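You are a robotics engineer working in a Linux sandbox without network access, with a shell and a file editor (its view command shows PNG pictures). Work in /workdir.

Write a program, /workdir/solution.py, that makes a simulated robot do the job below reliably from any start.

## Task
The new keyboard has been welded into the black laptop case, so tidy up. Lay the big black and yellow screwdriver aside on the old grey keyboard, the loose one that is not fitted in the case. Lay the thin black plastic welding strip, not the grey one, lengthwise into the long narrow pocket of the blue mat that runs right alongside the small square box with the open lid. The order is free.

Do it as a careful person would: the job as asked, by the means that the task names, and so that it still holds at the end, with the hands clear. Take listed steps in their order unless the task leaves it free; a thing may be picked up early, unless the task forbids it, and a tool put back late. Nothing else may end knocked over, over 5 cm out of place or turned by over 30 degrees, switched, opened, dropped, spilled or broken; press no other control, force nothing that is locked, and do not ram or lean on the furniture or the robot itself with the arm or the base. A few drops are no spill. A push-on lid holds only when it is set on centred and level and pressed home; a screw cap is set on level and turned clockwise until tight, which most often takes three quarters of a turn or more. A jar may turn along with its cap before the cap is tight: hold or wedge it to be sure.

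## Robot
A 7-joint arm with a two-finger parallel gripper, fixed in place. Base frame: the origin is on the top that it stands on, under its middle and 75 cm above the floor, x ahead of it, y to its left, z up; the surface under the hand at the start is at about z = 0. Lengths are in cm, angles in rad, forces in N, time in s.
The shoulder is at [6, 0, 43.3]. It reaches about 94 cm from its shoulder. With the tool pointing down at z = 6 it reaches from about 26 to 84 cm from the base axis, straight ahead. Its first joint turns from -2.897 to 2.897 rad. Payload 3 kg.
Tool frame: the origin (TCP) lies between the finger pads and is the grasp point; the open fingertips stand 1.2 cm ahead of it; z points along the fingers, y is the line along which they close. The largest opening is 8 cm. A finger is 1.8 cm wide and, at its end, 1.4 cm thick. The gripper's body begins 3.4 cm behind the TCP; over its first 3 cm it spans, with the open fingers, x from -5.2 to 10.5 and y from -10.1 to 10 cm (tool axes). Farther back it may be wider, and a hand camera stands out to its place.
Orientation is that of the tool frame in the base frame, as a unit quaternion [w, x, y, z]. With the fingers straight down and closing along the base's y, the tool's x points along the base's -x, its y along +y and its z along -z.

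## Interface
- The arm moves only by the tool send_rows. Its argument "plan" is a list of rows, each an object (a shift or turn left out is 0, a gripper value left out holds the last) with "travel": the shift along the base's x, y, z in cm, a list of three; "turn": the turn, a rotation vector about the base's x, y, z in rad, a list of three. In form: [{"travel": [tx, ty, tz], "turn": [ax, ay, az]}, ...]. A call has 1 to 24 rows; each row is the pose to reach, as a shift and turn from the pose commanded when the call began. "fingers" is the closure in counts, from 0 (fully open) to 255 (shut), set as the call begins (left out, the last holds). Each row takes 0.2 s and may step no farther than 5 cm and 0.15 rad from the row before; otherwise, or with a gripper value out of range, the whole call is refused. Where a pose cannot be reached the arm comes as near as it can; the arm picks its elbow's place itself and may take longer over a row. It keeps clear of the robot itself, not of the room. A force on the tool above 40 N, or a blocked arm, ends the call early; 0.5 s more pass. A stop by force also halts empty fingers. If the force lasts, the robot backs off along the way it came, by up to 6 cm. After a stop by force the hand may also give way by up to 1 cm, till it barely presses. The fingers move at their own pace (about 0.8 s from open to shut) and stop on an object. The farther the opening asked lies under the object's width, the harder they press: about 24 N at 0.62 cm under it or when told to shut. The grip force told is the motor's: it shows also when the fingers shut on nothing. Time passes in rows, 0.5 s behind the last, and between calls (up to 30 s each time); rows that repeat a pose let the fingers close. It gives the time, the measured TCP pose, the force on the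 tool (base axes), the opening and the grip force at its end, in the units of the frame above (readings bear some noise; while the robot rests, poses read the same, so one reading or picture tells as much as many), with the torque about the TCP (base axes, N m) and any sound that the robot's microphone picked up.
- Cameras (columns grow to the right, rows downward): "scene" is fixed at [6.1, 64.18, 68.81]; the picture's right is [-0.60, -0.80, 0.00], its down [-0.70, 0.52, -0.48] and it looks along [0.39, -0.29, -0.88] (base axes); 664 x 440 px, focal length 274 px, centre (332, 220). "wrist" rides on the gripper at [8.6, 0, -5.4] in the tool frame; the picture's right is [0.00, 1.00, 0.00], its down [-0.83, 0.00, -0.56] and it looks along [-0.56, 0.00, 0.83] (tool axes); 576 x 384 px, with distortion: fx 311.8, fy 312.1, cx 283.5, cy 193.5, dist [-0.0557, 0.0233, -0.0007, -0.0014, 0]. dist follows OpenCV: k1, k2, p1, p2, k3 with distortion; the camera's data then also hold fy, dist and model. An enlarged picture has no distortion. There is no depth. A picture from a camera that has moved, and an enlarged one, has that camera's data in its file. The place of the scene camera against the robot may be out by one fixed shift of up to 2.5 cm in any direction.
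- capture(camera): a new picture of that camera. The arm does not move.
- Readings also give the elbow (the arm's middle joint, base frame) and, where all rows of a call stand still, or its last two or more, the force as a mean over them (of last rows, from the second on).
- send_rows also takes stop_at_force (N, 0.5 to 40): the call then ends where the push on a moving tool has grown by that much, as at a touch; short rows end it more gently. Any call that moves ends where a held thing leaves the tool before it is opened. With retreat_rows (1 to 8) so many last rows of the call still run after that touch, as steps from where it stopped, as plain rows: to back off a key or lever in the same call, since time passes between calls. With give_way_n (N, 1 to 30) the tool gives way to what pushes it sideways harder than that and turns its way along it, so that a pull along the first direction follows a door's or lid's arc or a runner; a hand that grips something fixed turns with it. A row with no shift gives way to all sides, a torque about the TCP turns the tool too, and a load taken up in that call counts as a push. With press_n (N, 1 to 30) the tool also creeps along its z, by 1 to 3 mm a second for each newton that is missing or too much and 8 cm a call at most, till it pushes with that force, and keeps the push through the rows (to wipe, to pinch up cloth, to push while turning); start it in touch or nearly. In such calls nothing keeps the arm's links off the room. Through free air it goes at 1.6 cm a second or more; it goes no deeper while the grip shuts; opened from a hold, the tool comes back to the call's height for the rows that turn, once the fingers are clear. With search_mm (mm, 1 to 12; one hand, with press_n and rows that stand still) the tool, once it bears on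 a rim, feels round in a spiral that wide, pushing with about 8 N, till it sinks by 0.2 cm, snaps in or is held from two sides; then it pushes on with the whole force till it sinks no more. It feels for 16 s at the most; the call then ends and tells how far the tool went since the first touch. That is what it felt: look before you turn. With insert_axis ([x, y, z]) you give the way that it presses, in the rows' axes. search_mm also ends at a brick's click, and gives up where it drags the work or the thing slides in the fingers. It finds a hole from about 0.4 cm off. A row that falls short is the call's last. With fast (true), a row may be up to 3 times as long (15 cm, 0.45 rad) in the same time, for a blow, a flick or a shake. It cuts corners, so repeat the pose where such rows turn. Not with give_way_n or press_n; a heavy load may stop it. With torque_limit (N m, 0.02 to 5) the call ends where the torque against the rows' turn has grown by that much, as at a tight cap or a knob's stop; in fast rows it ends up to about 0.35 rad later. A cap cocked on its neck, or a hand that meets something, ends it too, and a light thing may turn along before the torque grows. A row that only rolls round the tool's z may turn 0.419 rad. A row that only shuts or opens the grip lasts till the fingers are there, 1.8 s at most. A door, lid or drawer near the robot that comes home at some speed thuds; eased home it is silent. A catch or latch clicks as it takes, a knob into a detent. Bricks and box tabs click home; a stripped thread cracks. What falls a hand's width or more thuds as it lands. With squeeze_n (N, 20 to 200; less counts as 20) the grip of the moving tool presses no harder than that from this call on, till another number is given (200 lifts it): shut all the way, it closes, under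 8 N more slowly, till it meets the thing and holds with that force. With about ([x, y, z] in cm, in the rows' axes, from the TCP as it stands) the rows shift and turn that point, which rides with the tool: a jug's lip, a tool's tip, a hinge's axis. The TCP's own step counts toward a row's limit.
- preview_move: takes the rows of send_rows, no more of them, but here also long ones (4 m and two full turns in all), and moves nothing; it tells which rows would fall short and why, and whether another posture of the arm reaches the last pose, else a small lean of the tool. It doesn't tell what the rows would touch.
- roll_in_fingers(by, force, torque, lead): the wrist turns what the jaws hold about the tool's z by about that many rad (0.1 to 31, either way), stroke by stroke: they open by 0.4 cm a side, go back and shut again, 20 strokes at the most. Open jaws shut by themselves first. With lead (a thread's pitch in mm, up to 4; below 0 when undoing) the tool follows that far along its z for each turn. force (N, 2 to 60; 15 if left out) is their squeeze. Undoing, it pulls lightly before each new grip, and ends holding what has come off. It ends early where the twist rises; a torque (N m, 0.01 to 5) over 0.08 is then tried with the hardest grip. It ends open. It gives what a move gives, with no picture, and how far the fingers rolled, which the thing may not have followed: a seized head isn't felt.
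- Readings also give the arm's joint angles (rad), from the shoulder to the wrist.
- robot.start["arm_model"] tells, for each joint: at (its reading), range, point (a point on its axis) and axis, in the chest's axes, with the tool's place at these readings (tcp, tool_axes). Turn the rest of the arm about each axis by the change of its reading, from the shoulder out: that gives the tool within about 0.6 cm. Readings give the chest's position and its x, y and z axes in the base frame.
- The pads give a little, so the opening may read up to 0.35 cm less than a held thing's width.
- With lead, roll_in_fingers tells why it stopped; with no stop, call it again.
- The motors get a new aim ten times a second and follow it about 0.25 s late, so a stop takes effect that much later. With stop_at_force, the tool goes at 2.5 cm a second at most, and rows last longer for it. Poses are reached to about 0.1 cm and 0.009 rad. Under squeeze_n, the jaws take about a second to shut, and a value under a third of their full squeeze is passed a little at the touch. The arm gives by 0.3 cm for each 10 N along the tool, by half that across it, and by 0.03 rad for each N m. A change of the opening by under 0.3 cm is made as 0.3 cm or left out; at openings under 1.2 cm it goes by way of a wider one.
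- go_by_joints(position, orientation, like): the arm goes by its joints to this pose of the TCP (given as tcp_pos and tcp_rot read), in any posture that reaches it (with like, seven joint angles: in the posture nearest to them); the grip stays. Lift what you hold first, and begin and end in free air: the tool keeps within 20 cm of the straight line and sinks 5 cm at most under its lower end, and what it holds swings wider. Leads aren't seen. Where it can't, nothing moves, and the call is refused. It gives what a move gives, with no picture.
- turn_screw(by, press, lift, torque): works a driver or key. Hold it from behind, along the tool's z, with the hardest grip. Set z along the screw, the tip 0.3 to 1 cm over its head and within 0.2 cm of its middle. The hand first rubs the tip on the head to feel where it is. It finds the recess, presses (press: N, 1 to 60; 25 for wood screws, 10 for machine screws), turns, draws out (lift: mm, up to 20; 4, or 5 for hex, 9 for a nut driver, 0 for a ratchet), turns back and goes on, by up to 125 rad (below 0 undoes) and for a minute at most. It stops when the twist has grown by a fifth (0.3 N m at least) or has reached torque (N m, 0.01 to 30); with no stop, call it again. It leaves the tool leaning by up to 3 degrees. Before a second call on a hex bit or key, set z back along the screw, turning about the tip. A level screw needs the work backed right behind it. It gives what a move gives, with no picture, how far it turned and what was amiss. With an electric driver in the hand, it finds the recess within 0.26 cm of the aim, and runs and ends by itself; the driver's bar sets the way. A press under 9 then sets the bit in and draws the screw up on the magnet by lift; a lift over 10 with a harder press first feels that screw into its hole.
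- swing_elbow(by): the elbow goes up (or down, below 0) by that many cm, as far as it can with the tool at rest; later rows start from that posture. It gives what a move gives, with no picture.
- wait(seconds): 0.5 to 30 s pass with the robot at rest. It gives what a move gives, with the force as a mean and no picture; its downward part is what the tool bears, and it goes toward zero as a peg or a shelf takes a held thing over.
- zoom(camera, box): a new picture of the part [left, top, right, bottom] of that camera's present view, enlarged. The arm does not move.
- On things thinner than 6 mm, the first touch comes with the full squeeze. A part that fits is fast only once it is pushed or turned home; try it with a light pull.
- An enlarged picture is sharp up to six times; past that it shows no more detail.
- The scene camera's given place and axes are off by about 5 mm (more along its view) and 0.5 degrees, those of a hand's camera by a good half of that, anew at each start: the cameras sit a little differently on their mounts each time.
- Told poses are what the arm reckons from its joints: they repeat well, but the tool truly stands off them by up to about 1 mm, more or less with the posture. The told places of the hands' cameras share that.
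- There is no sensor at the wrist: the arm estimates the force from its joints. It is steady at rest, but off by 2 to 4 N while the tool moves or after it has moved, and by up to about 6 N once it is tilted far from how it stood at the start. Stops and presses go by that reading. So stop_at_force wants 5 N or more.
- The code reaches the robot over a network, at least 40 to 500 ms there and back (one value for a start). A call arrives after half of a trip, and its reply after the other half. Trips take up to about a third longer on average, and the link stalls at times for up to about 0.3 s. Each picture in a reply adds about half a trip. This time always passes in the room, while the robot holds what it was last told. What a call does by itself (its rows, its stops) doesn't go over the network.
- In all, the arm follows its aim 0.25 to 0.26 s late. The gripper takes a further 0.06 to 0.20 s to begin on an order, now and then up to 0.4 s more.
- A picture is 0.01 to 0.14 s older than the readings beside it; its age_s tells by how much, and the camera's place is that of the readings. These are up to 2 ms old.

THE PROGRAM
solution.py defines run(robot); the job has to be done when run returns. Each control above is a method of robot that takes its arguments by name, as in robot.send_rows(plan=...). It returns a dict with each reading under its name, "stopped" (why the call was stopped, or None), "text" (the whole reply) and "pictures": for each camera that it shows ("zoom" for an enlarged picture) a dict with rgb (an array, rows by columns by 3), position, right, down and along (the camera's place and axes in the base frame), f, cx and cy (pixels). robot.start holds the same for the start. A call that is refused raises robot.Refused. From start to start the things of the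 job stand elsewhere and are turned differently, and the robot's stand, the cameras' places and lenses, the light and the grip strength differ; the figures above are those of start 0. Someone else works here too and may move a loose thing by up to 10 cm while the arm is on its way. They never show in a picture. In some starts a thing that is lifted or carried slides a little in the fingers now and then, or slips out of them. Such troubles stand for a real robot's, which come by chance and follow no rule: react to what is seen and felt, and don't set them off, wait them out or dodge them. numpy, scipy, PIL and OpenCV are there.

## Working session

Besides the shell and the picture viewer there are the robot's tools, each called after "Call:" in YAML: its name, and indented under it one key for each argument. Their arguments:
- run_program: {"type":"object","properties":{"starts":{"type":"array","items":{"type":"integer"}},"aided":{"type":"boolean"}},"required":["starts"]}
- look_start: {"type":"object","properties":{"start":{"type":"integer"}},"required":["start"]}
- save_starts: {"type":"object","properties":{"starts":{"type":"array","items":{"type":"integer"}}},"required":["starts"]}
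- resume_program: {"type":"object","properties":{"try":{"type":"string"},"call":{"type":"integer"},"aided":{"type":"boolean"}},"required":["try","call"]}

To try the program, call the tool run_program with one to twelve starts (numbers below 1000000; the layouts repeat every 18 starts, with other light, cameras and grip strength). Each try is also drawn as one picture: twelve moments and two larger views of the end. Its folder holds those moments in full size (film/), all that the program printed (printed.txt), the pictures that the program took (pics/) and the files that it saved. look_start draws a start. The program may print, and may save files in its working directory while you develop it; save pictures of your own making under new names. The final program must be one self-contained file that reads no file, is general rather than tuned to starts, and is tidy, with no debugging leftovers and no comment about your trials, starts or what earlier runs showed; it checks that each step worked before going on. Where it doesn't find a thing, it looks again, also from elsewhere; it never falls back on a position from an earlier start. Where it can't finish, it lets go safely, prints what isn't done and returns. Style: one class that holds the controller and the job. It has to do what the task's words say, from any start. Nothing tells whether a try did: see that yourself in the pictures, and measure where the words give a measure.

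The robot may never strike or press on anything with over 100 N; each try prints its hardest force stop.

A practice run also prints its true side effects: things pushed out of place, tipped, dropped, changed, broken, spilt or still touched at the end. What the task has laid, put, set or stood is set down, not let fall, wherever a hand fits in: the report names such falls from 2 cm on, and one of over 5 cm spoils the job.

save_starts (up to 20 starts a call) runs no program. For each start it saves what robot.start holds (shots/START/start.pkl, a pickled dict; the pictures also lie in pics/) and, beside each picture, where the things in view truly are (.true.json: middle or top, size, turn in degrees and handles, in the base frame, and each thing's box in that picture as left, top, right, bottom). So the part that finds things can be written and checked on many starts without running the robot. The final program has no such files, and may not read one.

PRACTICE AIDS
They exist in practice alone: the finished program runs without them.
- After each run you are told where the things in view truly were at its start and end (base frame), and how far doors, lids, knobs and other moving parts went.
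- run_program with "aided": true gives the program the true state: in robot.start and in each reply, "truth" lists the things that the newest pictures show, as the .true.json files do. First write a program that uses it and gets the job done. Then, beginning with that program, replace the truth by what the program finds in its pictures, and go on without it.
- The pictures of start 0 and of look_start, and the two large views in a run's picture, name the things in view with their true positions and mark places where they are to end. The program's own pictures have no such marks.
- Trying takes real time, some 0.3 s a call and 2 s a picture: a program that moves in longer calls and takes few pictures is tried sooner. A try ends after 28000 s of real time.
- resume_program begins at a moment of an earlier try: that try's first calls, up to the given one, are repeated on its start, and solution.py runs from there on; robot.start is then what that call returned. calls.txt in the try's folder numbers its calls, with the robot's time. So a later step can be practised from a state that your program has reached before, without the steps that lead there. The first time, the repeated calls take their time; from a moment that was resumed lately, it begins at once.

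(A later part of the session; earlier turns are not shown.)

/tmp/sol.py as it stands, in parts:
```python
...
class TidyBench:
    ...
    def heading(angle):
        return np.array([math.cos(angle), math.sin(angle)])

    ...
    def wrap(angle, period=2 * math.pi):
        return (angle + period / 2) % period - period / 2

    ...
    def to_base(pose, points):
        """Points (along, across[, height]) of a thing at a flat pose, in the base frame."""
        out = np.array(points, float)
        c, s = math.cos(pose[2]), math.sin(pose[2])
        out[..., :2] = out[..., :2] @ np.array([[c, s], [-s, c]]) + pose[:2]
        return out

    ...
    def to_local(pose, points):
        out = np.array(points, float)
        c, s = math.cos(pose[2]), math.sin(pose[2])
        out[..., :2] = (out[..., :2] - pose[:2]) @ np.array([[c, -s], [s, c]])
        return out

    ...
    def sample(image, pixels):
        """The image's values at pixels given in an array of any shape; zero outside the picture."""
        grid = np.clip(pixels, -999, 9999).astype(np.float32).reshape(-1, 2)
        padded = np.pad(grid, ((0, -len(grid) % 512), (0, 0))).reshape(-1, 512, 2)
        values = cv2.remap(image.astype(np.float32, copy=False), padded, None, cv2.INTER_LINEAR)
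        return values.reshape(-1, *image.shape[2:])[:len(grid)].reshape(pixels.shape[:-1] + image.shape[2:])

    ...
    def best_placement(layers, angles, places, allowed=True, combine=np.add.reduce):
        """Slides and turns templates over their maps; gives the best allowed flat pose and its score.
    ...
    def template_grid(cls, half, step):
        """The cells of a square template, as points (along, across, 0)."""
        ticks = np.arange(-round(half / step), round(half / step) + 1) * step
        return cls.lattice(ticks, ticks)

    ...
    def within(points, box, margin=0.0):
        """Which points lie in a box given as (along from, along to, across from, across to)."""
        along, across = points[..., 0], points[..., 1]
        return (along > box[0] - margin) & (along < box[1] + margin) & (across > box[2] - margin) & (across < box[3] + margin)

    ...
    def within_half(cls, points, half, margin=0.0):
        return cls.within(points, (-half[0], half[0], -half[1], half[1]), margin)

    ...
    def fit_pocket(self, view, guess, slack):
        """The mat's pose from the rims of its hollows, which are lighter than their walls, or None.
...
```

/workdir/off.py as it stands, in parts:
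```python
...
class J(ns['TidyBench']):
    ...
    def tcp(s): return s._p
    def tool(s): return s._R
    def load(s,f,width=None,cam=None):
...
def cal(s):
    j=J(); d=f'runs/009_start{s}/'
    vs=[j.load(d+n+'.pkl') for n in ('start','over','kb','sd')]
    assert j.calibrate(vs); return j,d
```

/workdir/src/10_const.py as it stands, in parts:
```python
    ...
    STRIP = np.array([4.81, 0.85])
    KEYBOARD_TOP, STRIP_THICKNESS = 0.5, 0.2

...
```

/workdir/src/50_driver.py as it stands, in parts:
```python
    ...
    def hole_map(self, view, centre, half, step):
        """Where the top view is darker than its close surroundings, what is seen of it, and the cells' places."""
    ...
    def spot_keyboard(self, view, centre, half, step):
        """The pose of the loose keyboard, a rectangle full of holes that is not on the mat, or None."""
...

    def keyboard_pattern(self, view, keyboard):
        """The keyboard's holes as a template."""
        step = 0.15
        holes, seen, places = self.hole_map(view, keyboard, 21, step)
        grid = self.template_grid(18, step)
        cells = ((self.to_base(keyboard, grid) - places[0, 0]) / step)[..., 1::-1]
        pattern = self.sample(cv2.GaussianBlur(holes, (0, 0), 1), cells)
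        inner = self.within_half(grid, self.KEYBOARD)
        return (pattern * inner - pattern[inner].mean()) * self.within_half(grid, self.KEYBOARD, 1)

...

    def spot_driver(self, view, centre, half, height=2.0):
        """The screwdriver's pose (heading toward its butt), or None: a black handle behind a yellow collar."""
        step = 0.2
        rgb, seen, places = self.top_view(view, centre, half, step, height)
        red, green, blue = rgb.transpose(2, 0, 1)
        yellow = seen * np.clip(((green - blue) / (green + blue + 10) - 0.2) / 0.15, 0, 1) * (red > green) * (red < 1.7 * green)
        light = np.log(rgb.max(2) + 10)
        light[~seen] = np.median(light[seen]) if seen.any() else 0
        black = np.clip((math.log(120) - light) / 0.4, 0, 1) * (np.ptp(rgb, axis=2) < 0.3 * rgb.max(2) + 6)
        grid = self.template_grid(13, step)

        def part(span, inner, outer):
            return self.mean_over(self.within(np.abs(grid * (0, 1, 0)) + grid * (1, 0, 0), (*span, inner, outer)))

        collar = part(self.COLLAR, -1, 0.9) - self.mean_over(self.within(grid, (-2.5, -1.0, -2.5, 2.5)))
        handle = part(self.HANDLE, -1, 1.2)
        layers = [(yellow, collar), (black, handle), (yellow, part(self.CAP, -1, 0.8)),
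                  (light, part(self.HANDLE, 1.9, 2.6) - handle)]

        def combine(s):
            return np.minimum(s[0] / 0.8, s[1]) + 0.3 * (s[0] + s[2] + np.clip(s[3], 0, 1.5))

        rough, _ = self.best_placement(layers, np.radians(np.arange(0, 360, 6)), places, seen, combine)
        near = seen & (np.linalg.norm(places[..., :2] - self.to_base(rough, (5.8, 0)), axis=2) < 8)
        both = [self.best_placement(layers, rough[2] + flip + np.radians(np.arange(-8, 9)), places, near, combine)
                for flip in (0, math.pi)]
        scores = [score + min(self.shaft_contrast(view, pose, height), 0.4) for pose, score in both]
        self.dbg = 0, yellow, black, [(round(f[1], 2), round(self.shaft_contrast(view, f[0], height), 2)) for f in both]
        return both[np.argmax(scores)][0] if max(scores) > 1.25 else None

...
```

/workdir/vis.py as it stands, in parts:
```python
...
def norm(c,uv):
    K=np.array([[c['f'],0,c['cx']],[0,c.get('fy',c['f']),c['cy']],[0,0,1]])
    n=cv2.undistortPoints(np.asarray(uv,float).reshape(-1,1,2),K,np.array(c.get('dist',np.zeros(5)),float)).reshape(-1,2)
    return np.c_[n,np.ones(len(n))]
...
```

View /workdir/pics/a.png

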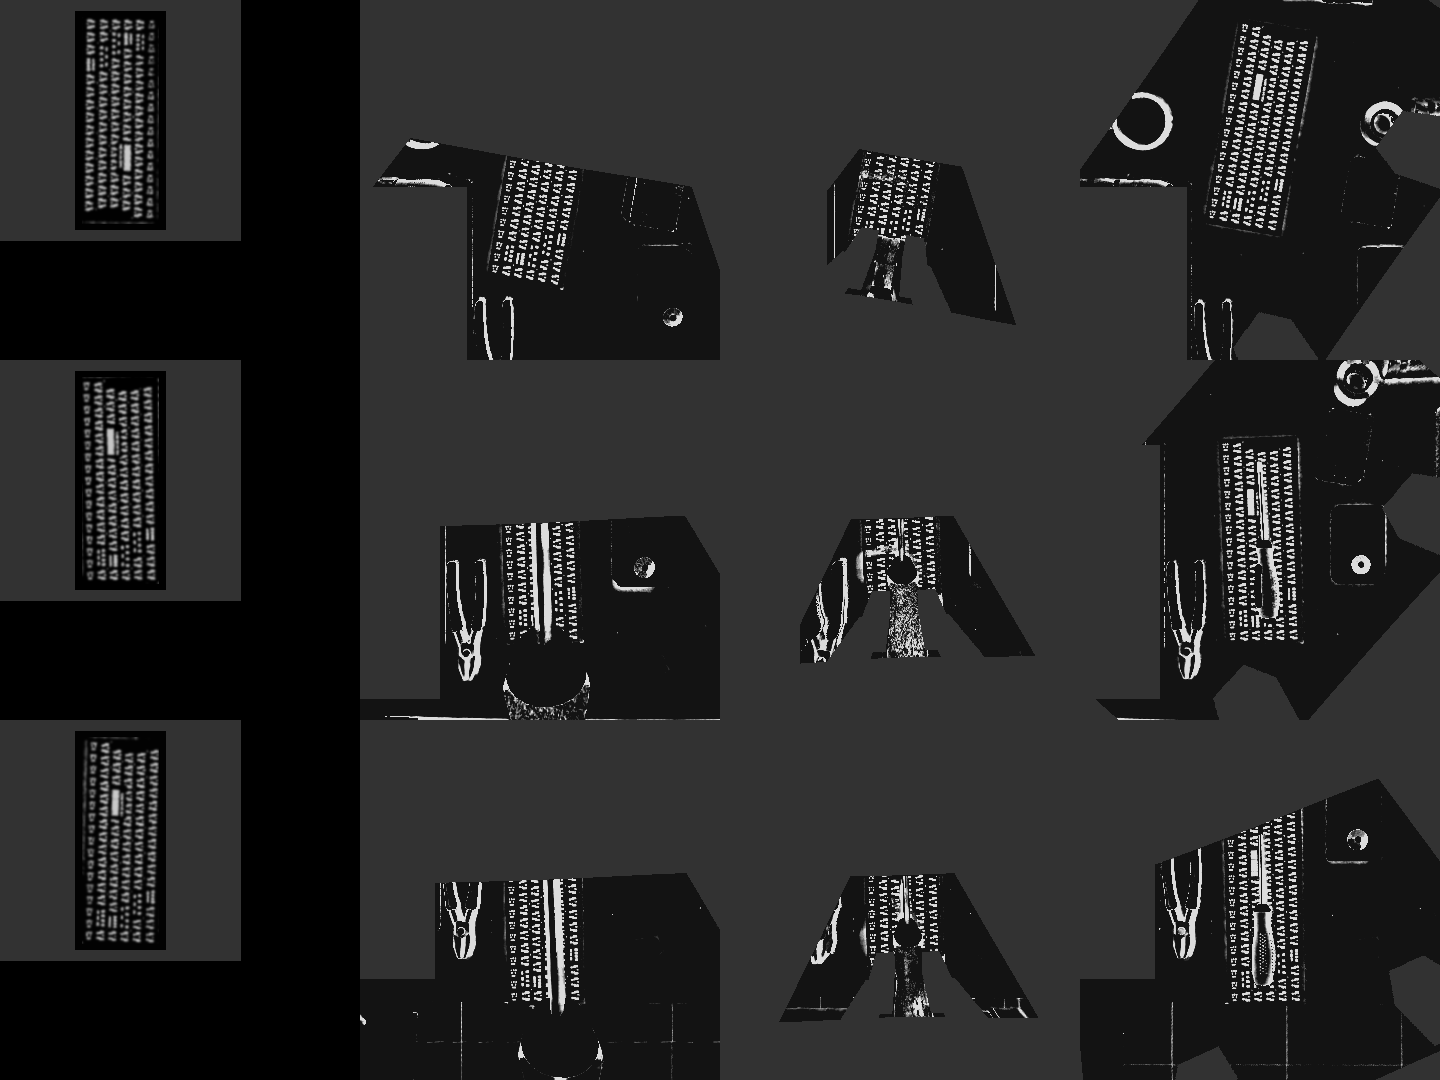

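```bash
cd /workdir; python - <<'E'
p='/workdir/src/50_driver.py'; s=open(p).read()
a=s.index("    def keyboard_pattern"); b=s.index("    def spot_driver")
s=s[:a]+'''    def hole_detail(self, view, centre):
        """A hole map that is fine enough to tell single holes apart, less its local mean."""
        holes, seen, places = self.hole_map(view, centre, 28, self.FINE)
        weight = cv2.GaussianBlur(1.0 * seen, (0, 0), 9) + 1e-6
        return (cv2.GaussianBlur(holes, (0, 0), 1) - cv2.GaussianBlur(holes, (0, 0), 9) / weight) * seen, seen, places

    def keyboard_pattern(self, view, keyboard):
        """The keyboard's holes as a template."""
        detail, _, places = self.hole_detail(view, keyboard)
        grid = self.template_grid(18, self.FINE)
        cells = (self.to_base(keyboard, grid) - places[0, 0]) / self.FINE
        return self.sample(detail, cells[..., 1::-1]) * self.within_half(grid, self.KEYBOARD, 0.5)

    def track_keyboard(self, view, keyboard, pattern, driver, height):
        """The keyboard's pose from the part of it that shows past the held screwdriver, or None."""
        detail, seen, places = self.hole_detail(view, keyboard)
        rays = (places - view["at"]) * (height - view["at"][2]) / (self.KEYBOARD_TOP - view["at"][2])
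        crossing = self.to_local(driver, view["at"] + rays)
        seen &= ~self.within(crossing, (-2.0, 17.0, -2.2, 2.2)) & ~self.within(crossing, (-12.0, 0.0, -0.6, 0.6))
        layers = [(detail * seen, pattern), (detail ** 2 * seen, pattern != 0), (seen, pattern ** 2)]
        near = np.linalg.norm(places[..., :2] - keyboard[:2], axis=2) < 13

        def likeness(s):
            return s[0] / np.sqrt(np.maximum(s[1] * s[2], 0) + 1e4)

        pose, _ = self.best_placement(layers, keyboard[2] + np.radians(np.arange(-30, 31, 2)), places, near, likeness)
        pose, score = self.best_placement(layers, pose[2] + np.radians((-1, 0, 1)), places, near, likeness)
        self.dbg = score, detail * seen
        return pose if score > 0.1 else None

'''+s[b:]
open(p,'w').write(s)
E
sed -i 's/^    KEYBOARD_TOP, STRIP_THICKNESS = 0.5, 0.2/&\n    FINE = 0.15/' src/10_const.py
cat > t11.py <<'E'
from off import *
def err(p,T,per=math.pi,o=0): return None if p is None or T is None else [round(float(x),1) for x in (p[0]-T['centre'][0],p[1]-T['centre'][1],math.degrees(J.wrap(p[2]-math.radians(T['yaw']+o),per)))]
for s in (1,2,3,4,5,10):
    j,d=cal(s); P=j.load(d+'over.pkl')['truth']['long mat pocket']['top']; j.mat=np.array([P[0],P[1],math.pi/2])
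    v=j.load(d+'kb.pkl'); K=v['truth'].get('old laptop keyboard'); k=j.spot_keyboard(v,K['centre'][:2],28,.2); pat=j.keyboard_pattern(v,k)
    for n,w in (('sd_over',2.9),('sd_low',2.9)):
        v=j.load(d+n+'.pkl',w); t=time.time(); h=j.tool().apply([-1,0,0]); h=math.atan2(h[1],h[0]); D=np.array([*(j.tcp()[:2]-4.5*j.heading(h)),h])
        q=j.track_keyboard(v,k,pat,D,j.tcp()[2]-.5); a=j.dbg[0]
        j.track_keyboard(v,k+(0,0,1.2),pat,D,j.tcp()[2]-.5); b=j.dbg[0]
        # second best: shifted by pitch
        print(s,n,err(q,v['truth'].get('old laptop keyboard')),round(a,2),'wrong angle',round(b,2),round(time.time()-t,1))
E
python t11.py
```

```text
1 sd_over [-0.5, -0.4, 1.0] 0.69 wrong angle 0.29 1.3
1 sd_low [0.6, -0.3, 0.0] 0.62 wrong angle 0.19 1.4
2 sd_over [1.8, -0.2, -2.0] 0.6 wrong angle 0.19 1.4
2 sd_low [0.0, -0.2, -1.0] 0.59 wrong angle 0.17 1.4
3 sd_over [-1.9, -0.4, -1.0] 0.61 wrong angle 0.19 1.4
3 sd_low [0.0, -0.1, -1.0] 0.61 wrong angle 0.2 1.4
4 sd_over [1.8, -0.1, 1.0] 0.7 wrong angle 0.17 1.5
4 sd_low [0.0, 0.0, 1.0] 0.61 wrong angle 0.19 1.5
5 sd_over [-0.6, 0.0, -1.0] 0.73 wrong angle 0.16 1.4
5 sd_low [1.4, 0.5, -1.0] 0.63 wrong angle 0.15 1.4
10 sd_over [-0.3, -0.6, 1.0] 0.65 wrong angle 0.11 1.5
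10 sd_low [-0.3, -0.6, 1.0] 0.57 wrong angle 0.14 1.5
```

```bash
cd /workdir; sed -i 's/return pose if score > 0.1 else None/return pose if score > 0.42 else None/' src/50_driver.py; cat > t12.py <<'E'
from off import *
for s in (1,2,3,4,5,10):
    j,d=cal(s); P=j.load(d+'over.pkl')['truth']['long mat pocket']['top']
    for n,w in (('s_hi',2.27),('s_hover',2.27),('s_grip',1.66),('s_lift',1.66),('s_over',1.66),('s_down',1.66)):
        v=j.load(d+n+'.pkl',w); m=j.fit_pocket(v,np.array([P[0],P[1],math.pi/2]),0.5); T=v['truth'].get('black plastic strip')
        if m is None: continue
        print(s,n,'tcp local',j.to_local(m,j.tcp()).round(2),'dz',m[3].round(3),'tip',(j.tcp()[2]-1.2-m[3]).round(3),T and T['foot_top_z'])
E
python t12.py; grep -E "touch|STOP|^w" runs/009_start*/printed.txt | cut -c1-200
```

```text
1 s_hi tcp local [ 6.41 -1.36  8.05] dz -0.006 tip 6.852 [0.6, 0.8]
1 s_hover tcp local [ 6.37 -1.36  2.51] dz -0.001 tip 1.313 [0.6, 0.8]
1 s_grip tcp local [ 6.34 -1.44  1.78] dz -0.012 tip 0.591 [0.6, 0.9]
1 s_lift tcp local [ 6.31 -1.43  2.66] dz 0.006 tip 1.454 [1.5, 1.8]
1 s_over tcp local [ 0.41 -0.41  2.68] dz -0.045 tip 1.523 [1.5, 1.8]
1 s_down tcp local [ 0.37 -0.39  1.98] dz -0.081 tip 0.857 [0.8, 1.1]
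2 s_hi tcp local [ 6.26 -1.43  7.95] dz -0.02 tip 6.77 [0.6, 0.8]
2 s_hover tcp local [ 6.31 -1.36  2.48] dz 0.0 tip 1.276 [0.6, 0.8]
2 s_grip tcp local [ 6.38 -1.43  1.8 ] dz 0.013 tip 0.586 [0.6, 0.9]
2 s_lift tcp local [ 6.38 -1.46  2.8 ] dz 0.008 tip 1.589 [1.6, 1.9]
2 s_over tcp local [ 0.42 -0.29  2.78] dz -0.014 tip 1.596 [1.5, 1.9]
2 s_down tcp local [ 0.48 -0.27  1.98] dz -0.045 tip 0.824 [0.8, 1.1]
3 s_hi tcp local [ 6.38 -1.28  7.99] dz -0.005 tip 6.795 [0.6, 0.8]
3 s_hover tcp local [ 6.34 -1.33  2.46] dz 0.019 tip 1.24 [0.6, 0.8]
3 s_grip tcp local [ 6.33 -1.37  1.81] dz -0.007 tip 0.617 [0.6, 0.8]
3 s_lift tcp local [ 6.34 -1.38  2.68] dz 0.026 tip 1.459 [1.4, 1.7]
3 s_over tcp local [ 0.43 -0.23  2.7 ] dz -0.034 tip 1.531 [1.5, 1.7]
3 s_down tcp local [ 0.44 -0.31  2.01] dz -0.052 tip 0.866 [0.8, 1.0]
4 s_hi tcp local [ 6.36 -1.37  8.01] dz 0.052 tip 6.761 [0.6, 0.8]
4 s_hover tcp local [ 6.28 -1.36  2.51] dz 0.096 tip 1.217 [0.6, 0.8]
4 s_grip tcp local [ 6.33 -1.4   1.9 ] dz 0.09 tip 0.606 [0.6, 1.0]
4 s_lift tcp local [ 6.34 -1.42  2.85] dz 0.071 tip 1.574 [1.5, 1.9]
4 s_over tcp local [ 0.58 -0.28  2.87] dz 0.078 tip 1.593 [1.6, 1.9]
4 s_down tcp local [ 0.56 -0.24  2.1 ] dz 0.073 tip 0.828 [0.8, 1.1]
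5 s_hi tcp local [ 6.34 -1.35  8.01] dz -0.026 tip 6.841 [0.6, 0.8]
5 s_hover tcp local [ 6.32 -1.36  2.43] dz 0.032 tip 1.202 [0.6, 0.8]
5 s_grip tcp local [ 6.33 -1.42  2.02] dz 0.04 tip 0.779 [0.6, 0.8]
5 s_lift tcp local [ 6.33 -1.41  2.9 ] dz 0.022 tip 1.683 [0.6, 0.8]
5 s_over tcp local [ 0.43 -0.33  2.91] dz -0.045 tip 1.751 [0.6, 0.8]
5 s_down tcp local [ 0.41 -0.28  1.51] dz -0.035 tip 0.345 [0.6, 0.8]
10 s_hi tcp local [ 6.16 -1.4   7.99] dz -0.044 tip 6.836 [0.6, 0.8]
10 s_hover tcp local [ 6.21 -1.35  2.48] dz -0.018 tip 1.302 [0.6, 0.8]
10 s_grip tcp local [ 6.2  -1.32  1.79] dz -0.019 tip 0.604 [0.6, 0.9]
10 s_lift tcp local [ 6.22 -1.37  2.68] dz -0.011 tip 1.488 [1.5, 1.8]
10 s_over tcp local [ 0.41 -0.29  2.69] dz -0.03 tip 1.52 [1.5, 1.8]
10 s_down tcp local [ 0.41 -0.3   1.99] dz -0.047 tip 0.835 [0.8, 1.1]
runs/009_start1/printed.txt:STOP 19.7 stopped in row 5: the held thing left the tool; the commanded pose is now the measured one
runs/009_start1/printed.txt:touch [38.06  3.74  1.79]
runs/009_start1/printed.txt:w 1.65
runs/009_start10/printed.txt:touch [38.04  8.59  1.84]
runs/009_start10/printed.txt:w 1.66
runs/009_start2/printed.txt:touch [38.09  8.65  1.79]
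runs/009_start2/printed.txt:STOP 50.6 stopped in row 1: the force on the tool passed its limit at 40 N (the readings are from after the stop); the commanded pose is now the measured one
runs/009_start2/printed.txt:w 1.66
runs/009_start3/printed.txt:touch [38.12  3.66  1.83]
runs/009_start3/printed.txt:w 1.65
runs/009_start4/printed.txt:touch [38.09  8.58  1.87]
runs/009_start4/printed.txt:STOP 57.2 stopped in row 1: the force on the tool passed its limit at 40 N (the readings are from after the stop); the commanded pose is now the measured one
runs/009_start4/printed.txt:w 1.66
runs/009_start5/printed.txt:touch [38.07  8.61  2.06]
runs/009_start5/printed.txt:w 0.0
```

```bash
cd /workdir; python - <<'E'
import pickle
s=pickle.load(open('shots/0/start.pkl','rb'))
print(s.keys()); print([ (j.get('at'),j.get('range')) for j in s['arm_model']['joints']] if isinstance(s['arm_model'],dict) and 'joints' in s['arm_model'] else s['arm_model'])
for k in range(18):
    s=pickle.load(open(f'shots/{k}/start.pkl','rb')); print(k,s['tcp_pos'],s['tcp_rot'],s['width'],end=' | ')
E
cat runs/009_start1/calls.txt | head -30 | cut -c1-220
```

```text
dict_keys(['stopped', 'text', 'time_s', 'tcp_pos', 'tcp_rot', 'contact_force', 'torque', 'width', 'gripper_force', 'joint angles', 'elbow', 'chest position', 'chest axes', 'pictures', 'arm_model'])
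{'at': [0.59743, 0.12252, 0.00436, 2.35742, -0.0007, 0.66043, 0.60423], 'range': [[-2.86234, 2.86234], [-1.72788, 1.72788], [-2.86234, 2.86234], [0.10472, 3.03687], [-2.86234, 2.86234], [-0.57596, 3.12414], [-3.64774, 2.07694]], 'point': [[6.0, 0.0, 0.0], [6.0, 0.0, 0.0], [9.19, 2.17, 31.37], [15.94, 6.81, 30.36], [40.75, 23.86, 5.13], [40.75, 23.86, 5.13], [48.01, 28.85, -5.56]], 'axis': [[0.0, 0.0, 1.0], [-0.5625, 0.8268, 0.0], [0.101, 0.0687, 0.9925], [-0.566, 0.8244, 0.0005], [0.5063, 0.3481, -0.789], [-0.5665, 0.8241, 0.0001], [0.0009, 0.0007, -1.0]], 'slides': [False, False, False, False, False, False, False], 'tcp': [48.02, 28.86, -15.56], 'tool_axes': [[-1.0, 0.0021, -0.0009], [0.002, 1.0, 0.0007], [0.0009, 0.0007, -1.0]]}
0 [48.02, 28.89, 27.73] [0.0, 0.001, 1.0, 0.0] 7.99 | 1 [47.83, 7.89, 28.14] [-0.001, -0.001, 1.0, 0.0] 8.01 | 2 [25.78, 34.37, 31.61] [0.0, 0.0, 1.0, 0.0] 8.0 | 3 [55.67, 5.8, 22.92] [0.0, -0.001, 1.0, 0.0] 8.0 | 4 [33.25, 44.01, 26.21] [0.0, 0.002, 1.0, -0.001] 8.0 | 5 [48.45, -2.05, 26.1] [0.0, 0.0, 1.0, 0.0] 8.0 | 6 [50.85, 22.42, 29.62] [-0.001, -0.001, 1.0, 0.0] 7.99 | 7 [50.44, 24.27, 23.6] [0.0, -0.002, 1.0, 0.0] 8.01 | 8 [55.06, 10.11, 24.19] [0.0, 0.0, 1.0, 0.0] 8.01 | 9 [45.2, 17.53, 33.31] [-0.001, 0.001, 1.0, 0.0] 8.0 | 10 [33.43, 43.75, 29.11] [0.0, 0.0, 1.0, 0.0] 7.99 | 11 [16.97, 38.11, 27.42] [0.0, 0.0, 1.0, -0.001] 7.99 | 12 [35.36, 40.24, 25.01] [0.0, 0.0, 1.0, 0.0] 7.99 | 13 [37.66, 34.41, 29.36] [0.0, 0.0, 1.0, 0.0] 7.99 | 14 [41.64, 26.2, 24.41] [0.001, -0.004, 1.0, 0.001] 8.0 | 15 [52.41, 5.18, 23.77] [0.0, 0.0, 1.0, 0.0] 7.99 | 16 [55.25, 9.03, 24.73] [0.0, 0.0, 1.0, 0.0] 7.99 | 17 [54.69, 12.1, 25.26] [0.0, 0.0, 1.0, 0.0] 8.0 | 1 1.6 s send_rows
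2 1.7 s capture
3 4.6 s send_rows
4 4.7 s capture
5 8.7 s send_rows
6 8.8 s capture
7 12.2 s send_rows
8 12.3 s capture
9 13.4 s send_rows
10 13.5 s capture
11 15.9 s send_rows
12 17.3 s send_rows
13 18.1 s send_rows
14 18.2 s capture
15 19.7 s send_rows
16 19.8 s capture
17 23.3 s send_rows
18 23.4 s capture
19 25.2 s send_rows
20 25.4 s capture
21 27.8 s send_rows
22 29.2 s send_rows
23 31.4 s send_rows
24 32.6 s send_rows
25 35.2 s send_rows
26 35.4 s capture
27 35.5 s capture
28 39.3 s send_rows
29 39.5 s capture
30 39.6 s zoom
```

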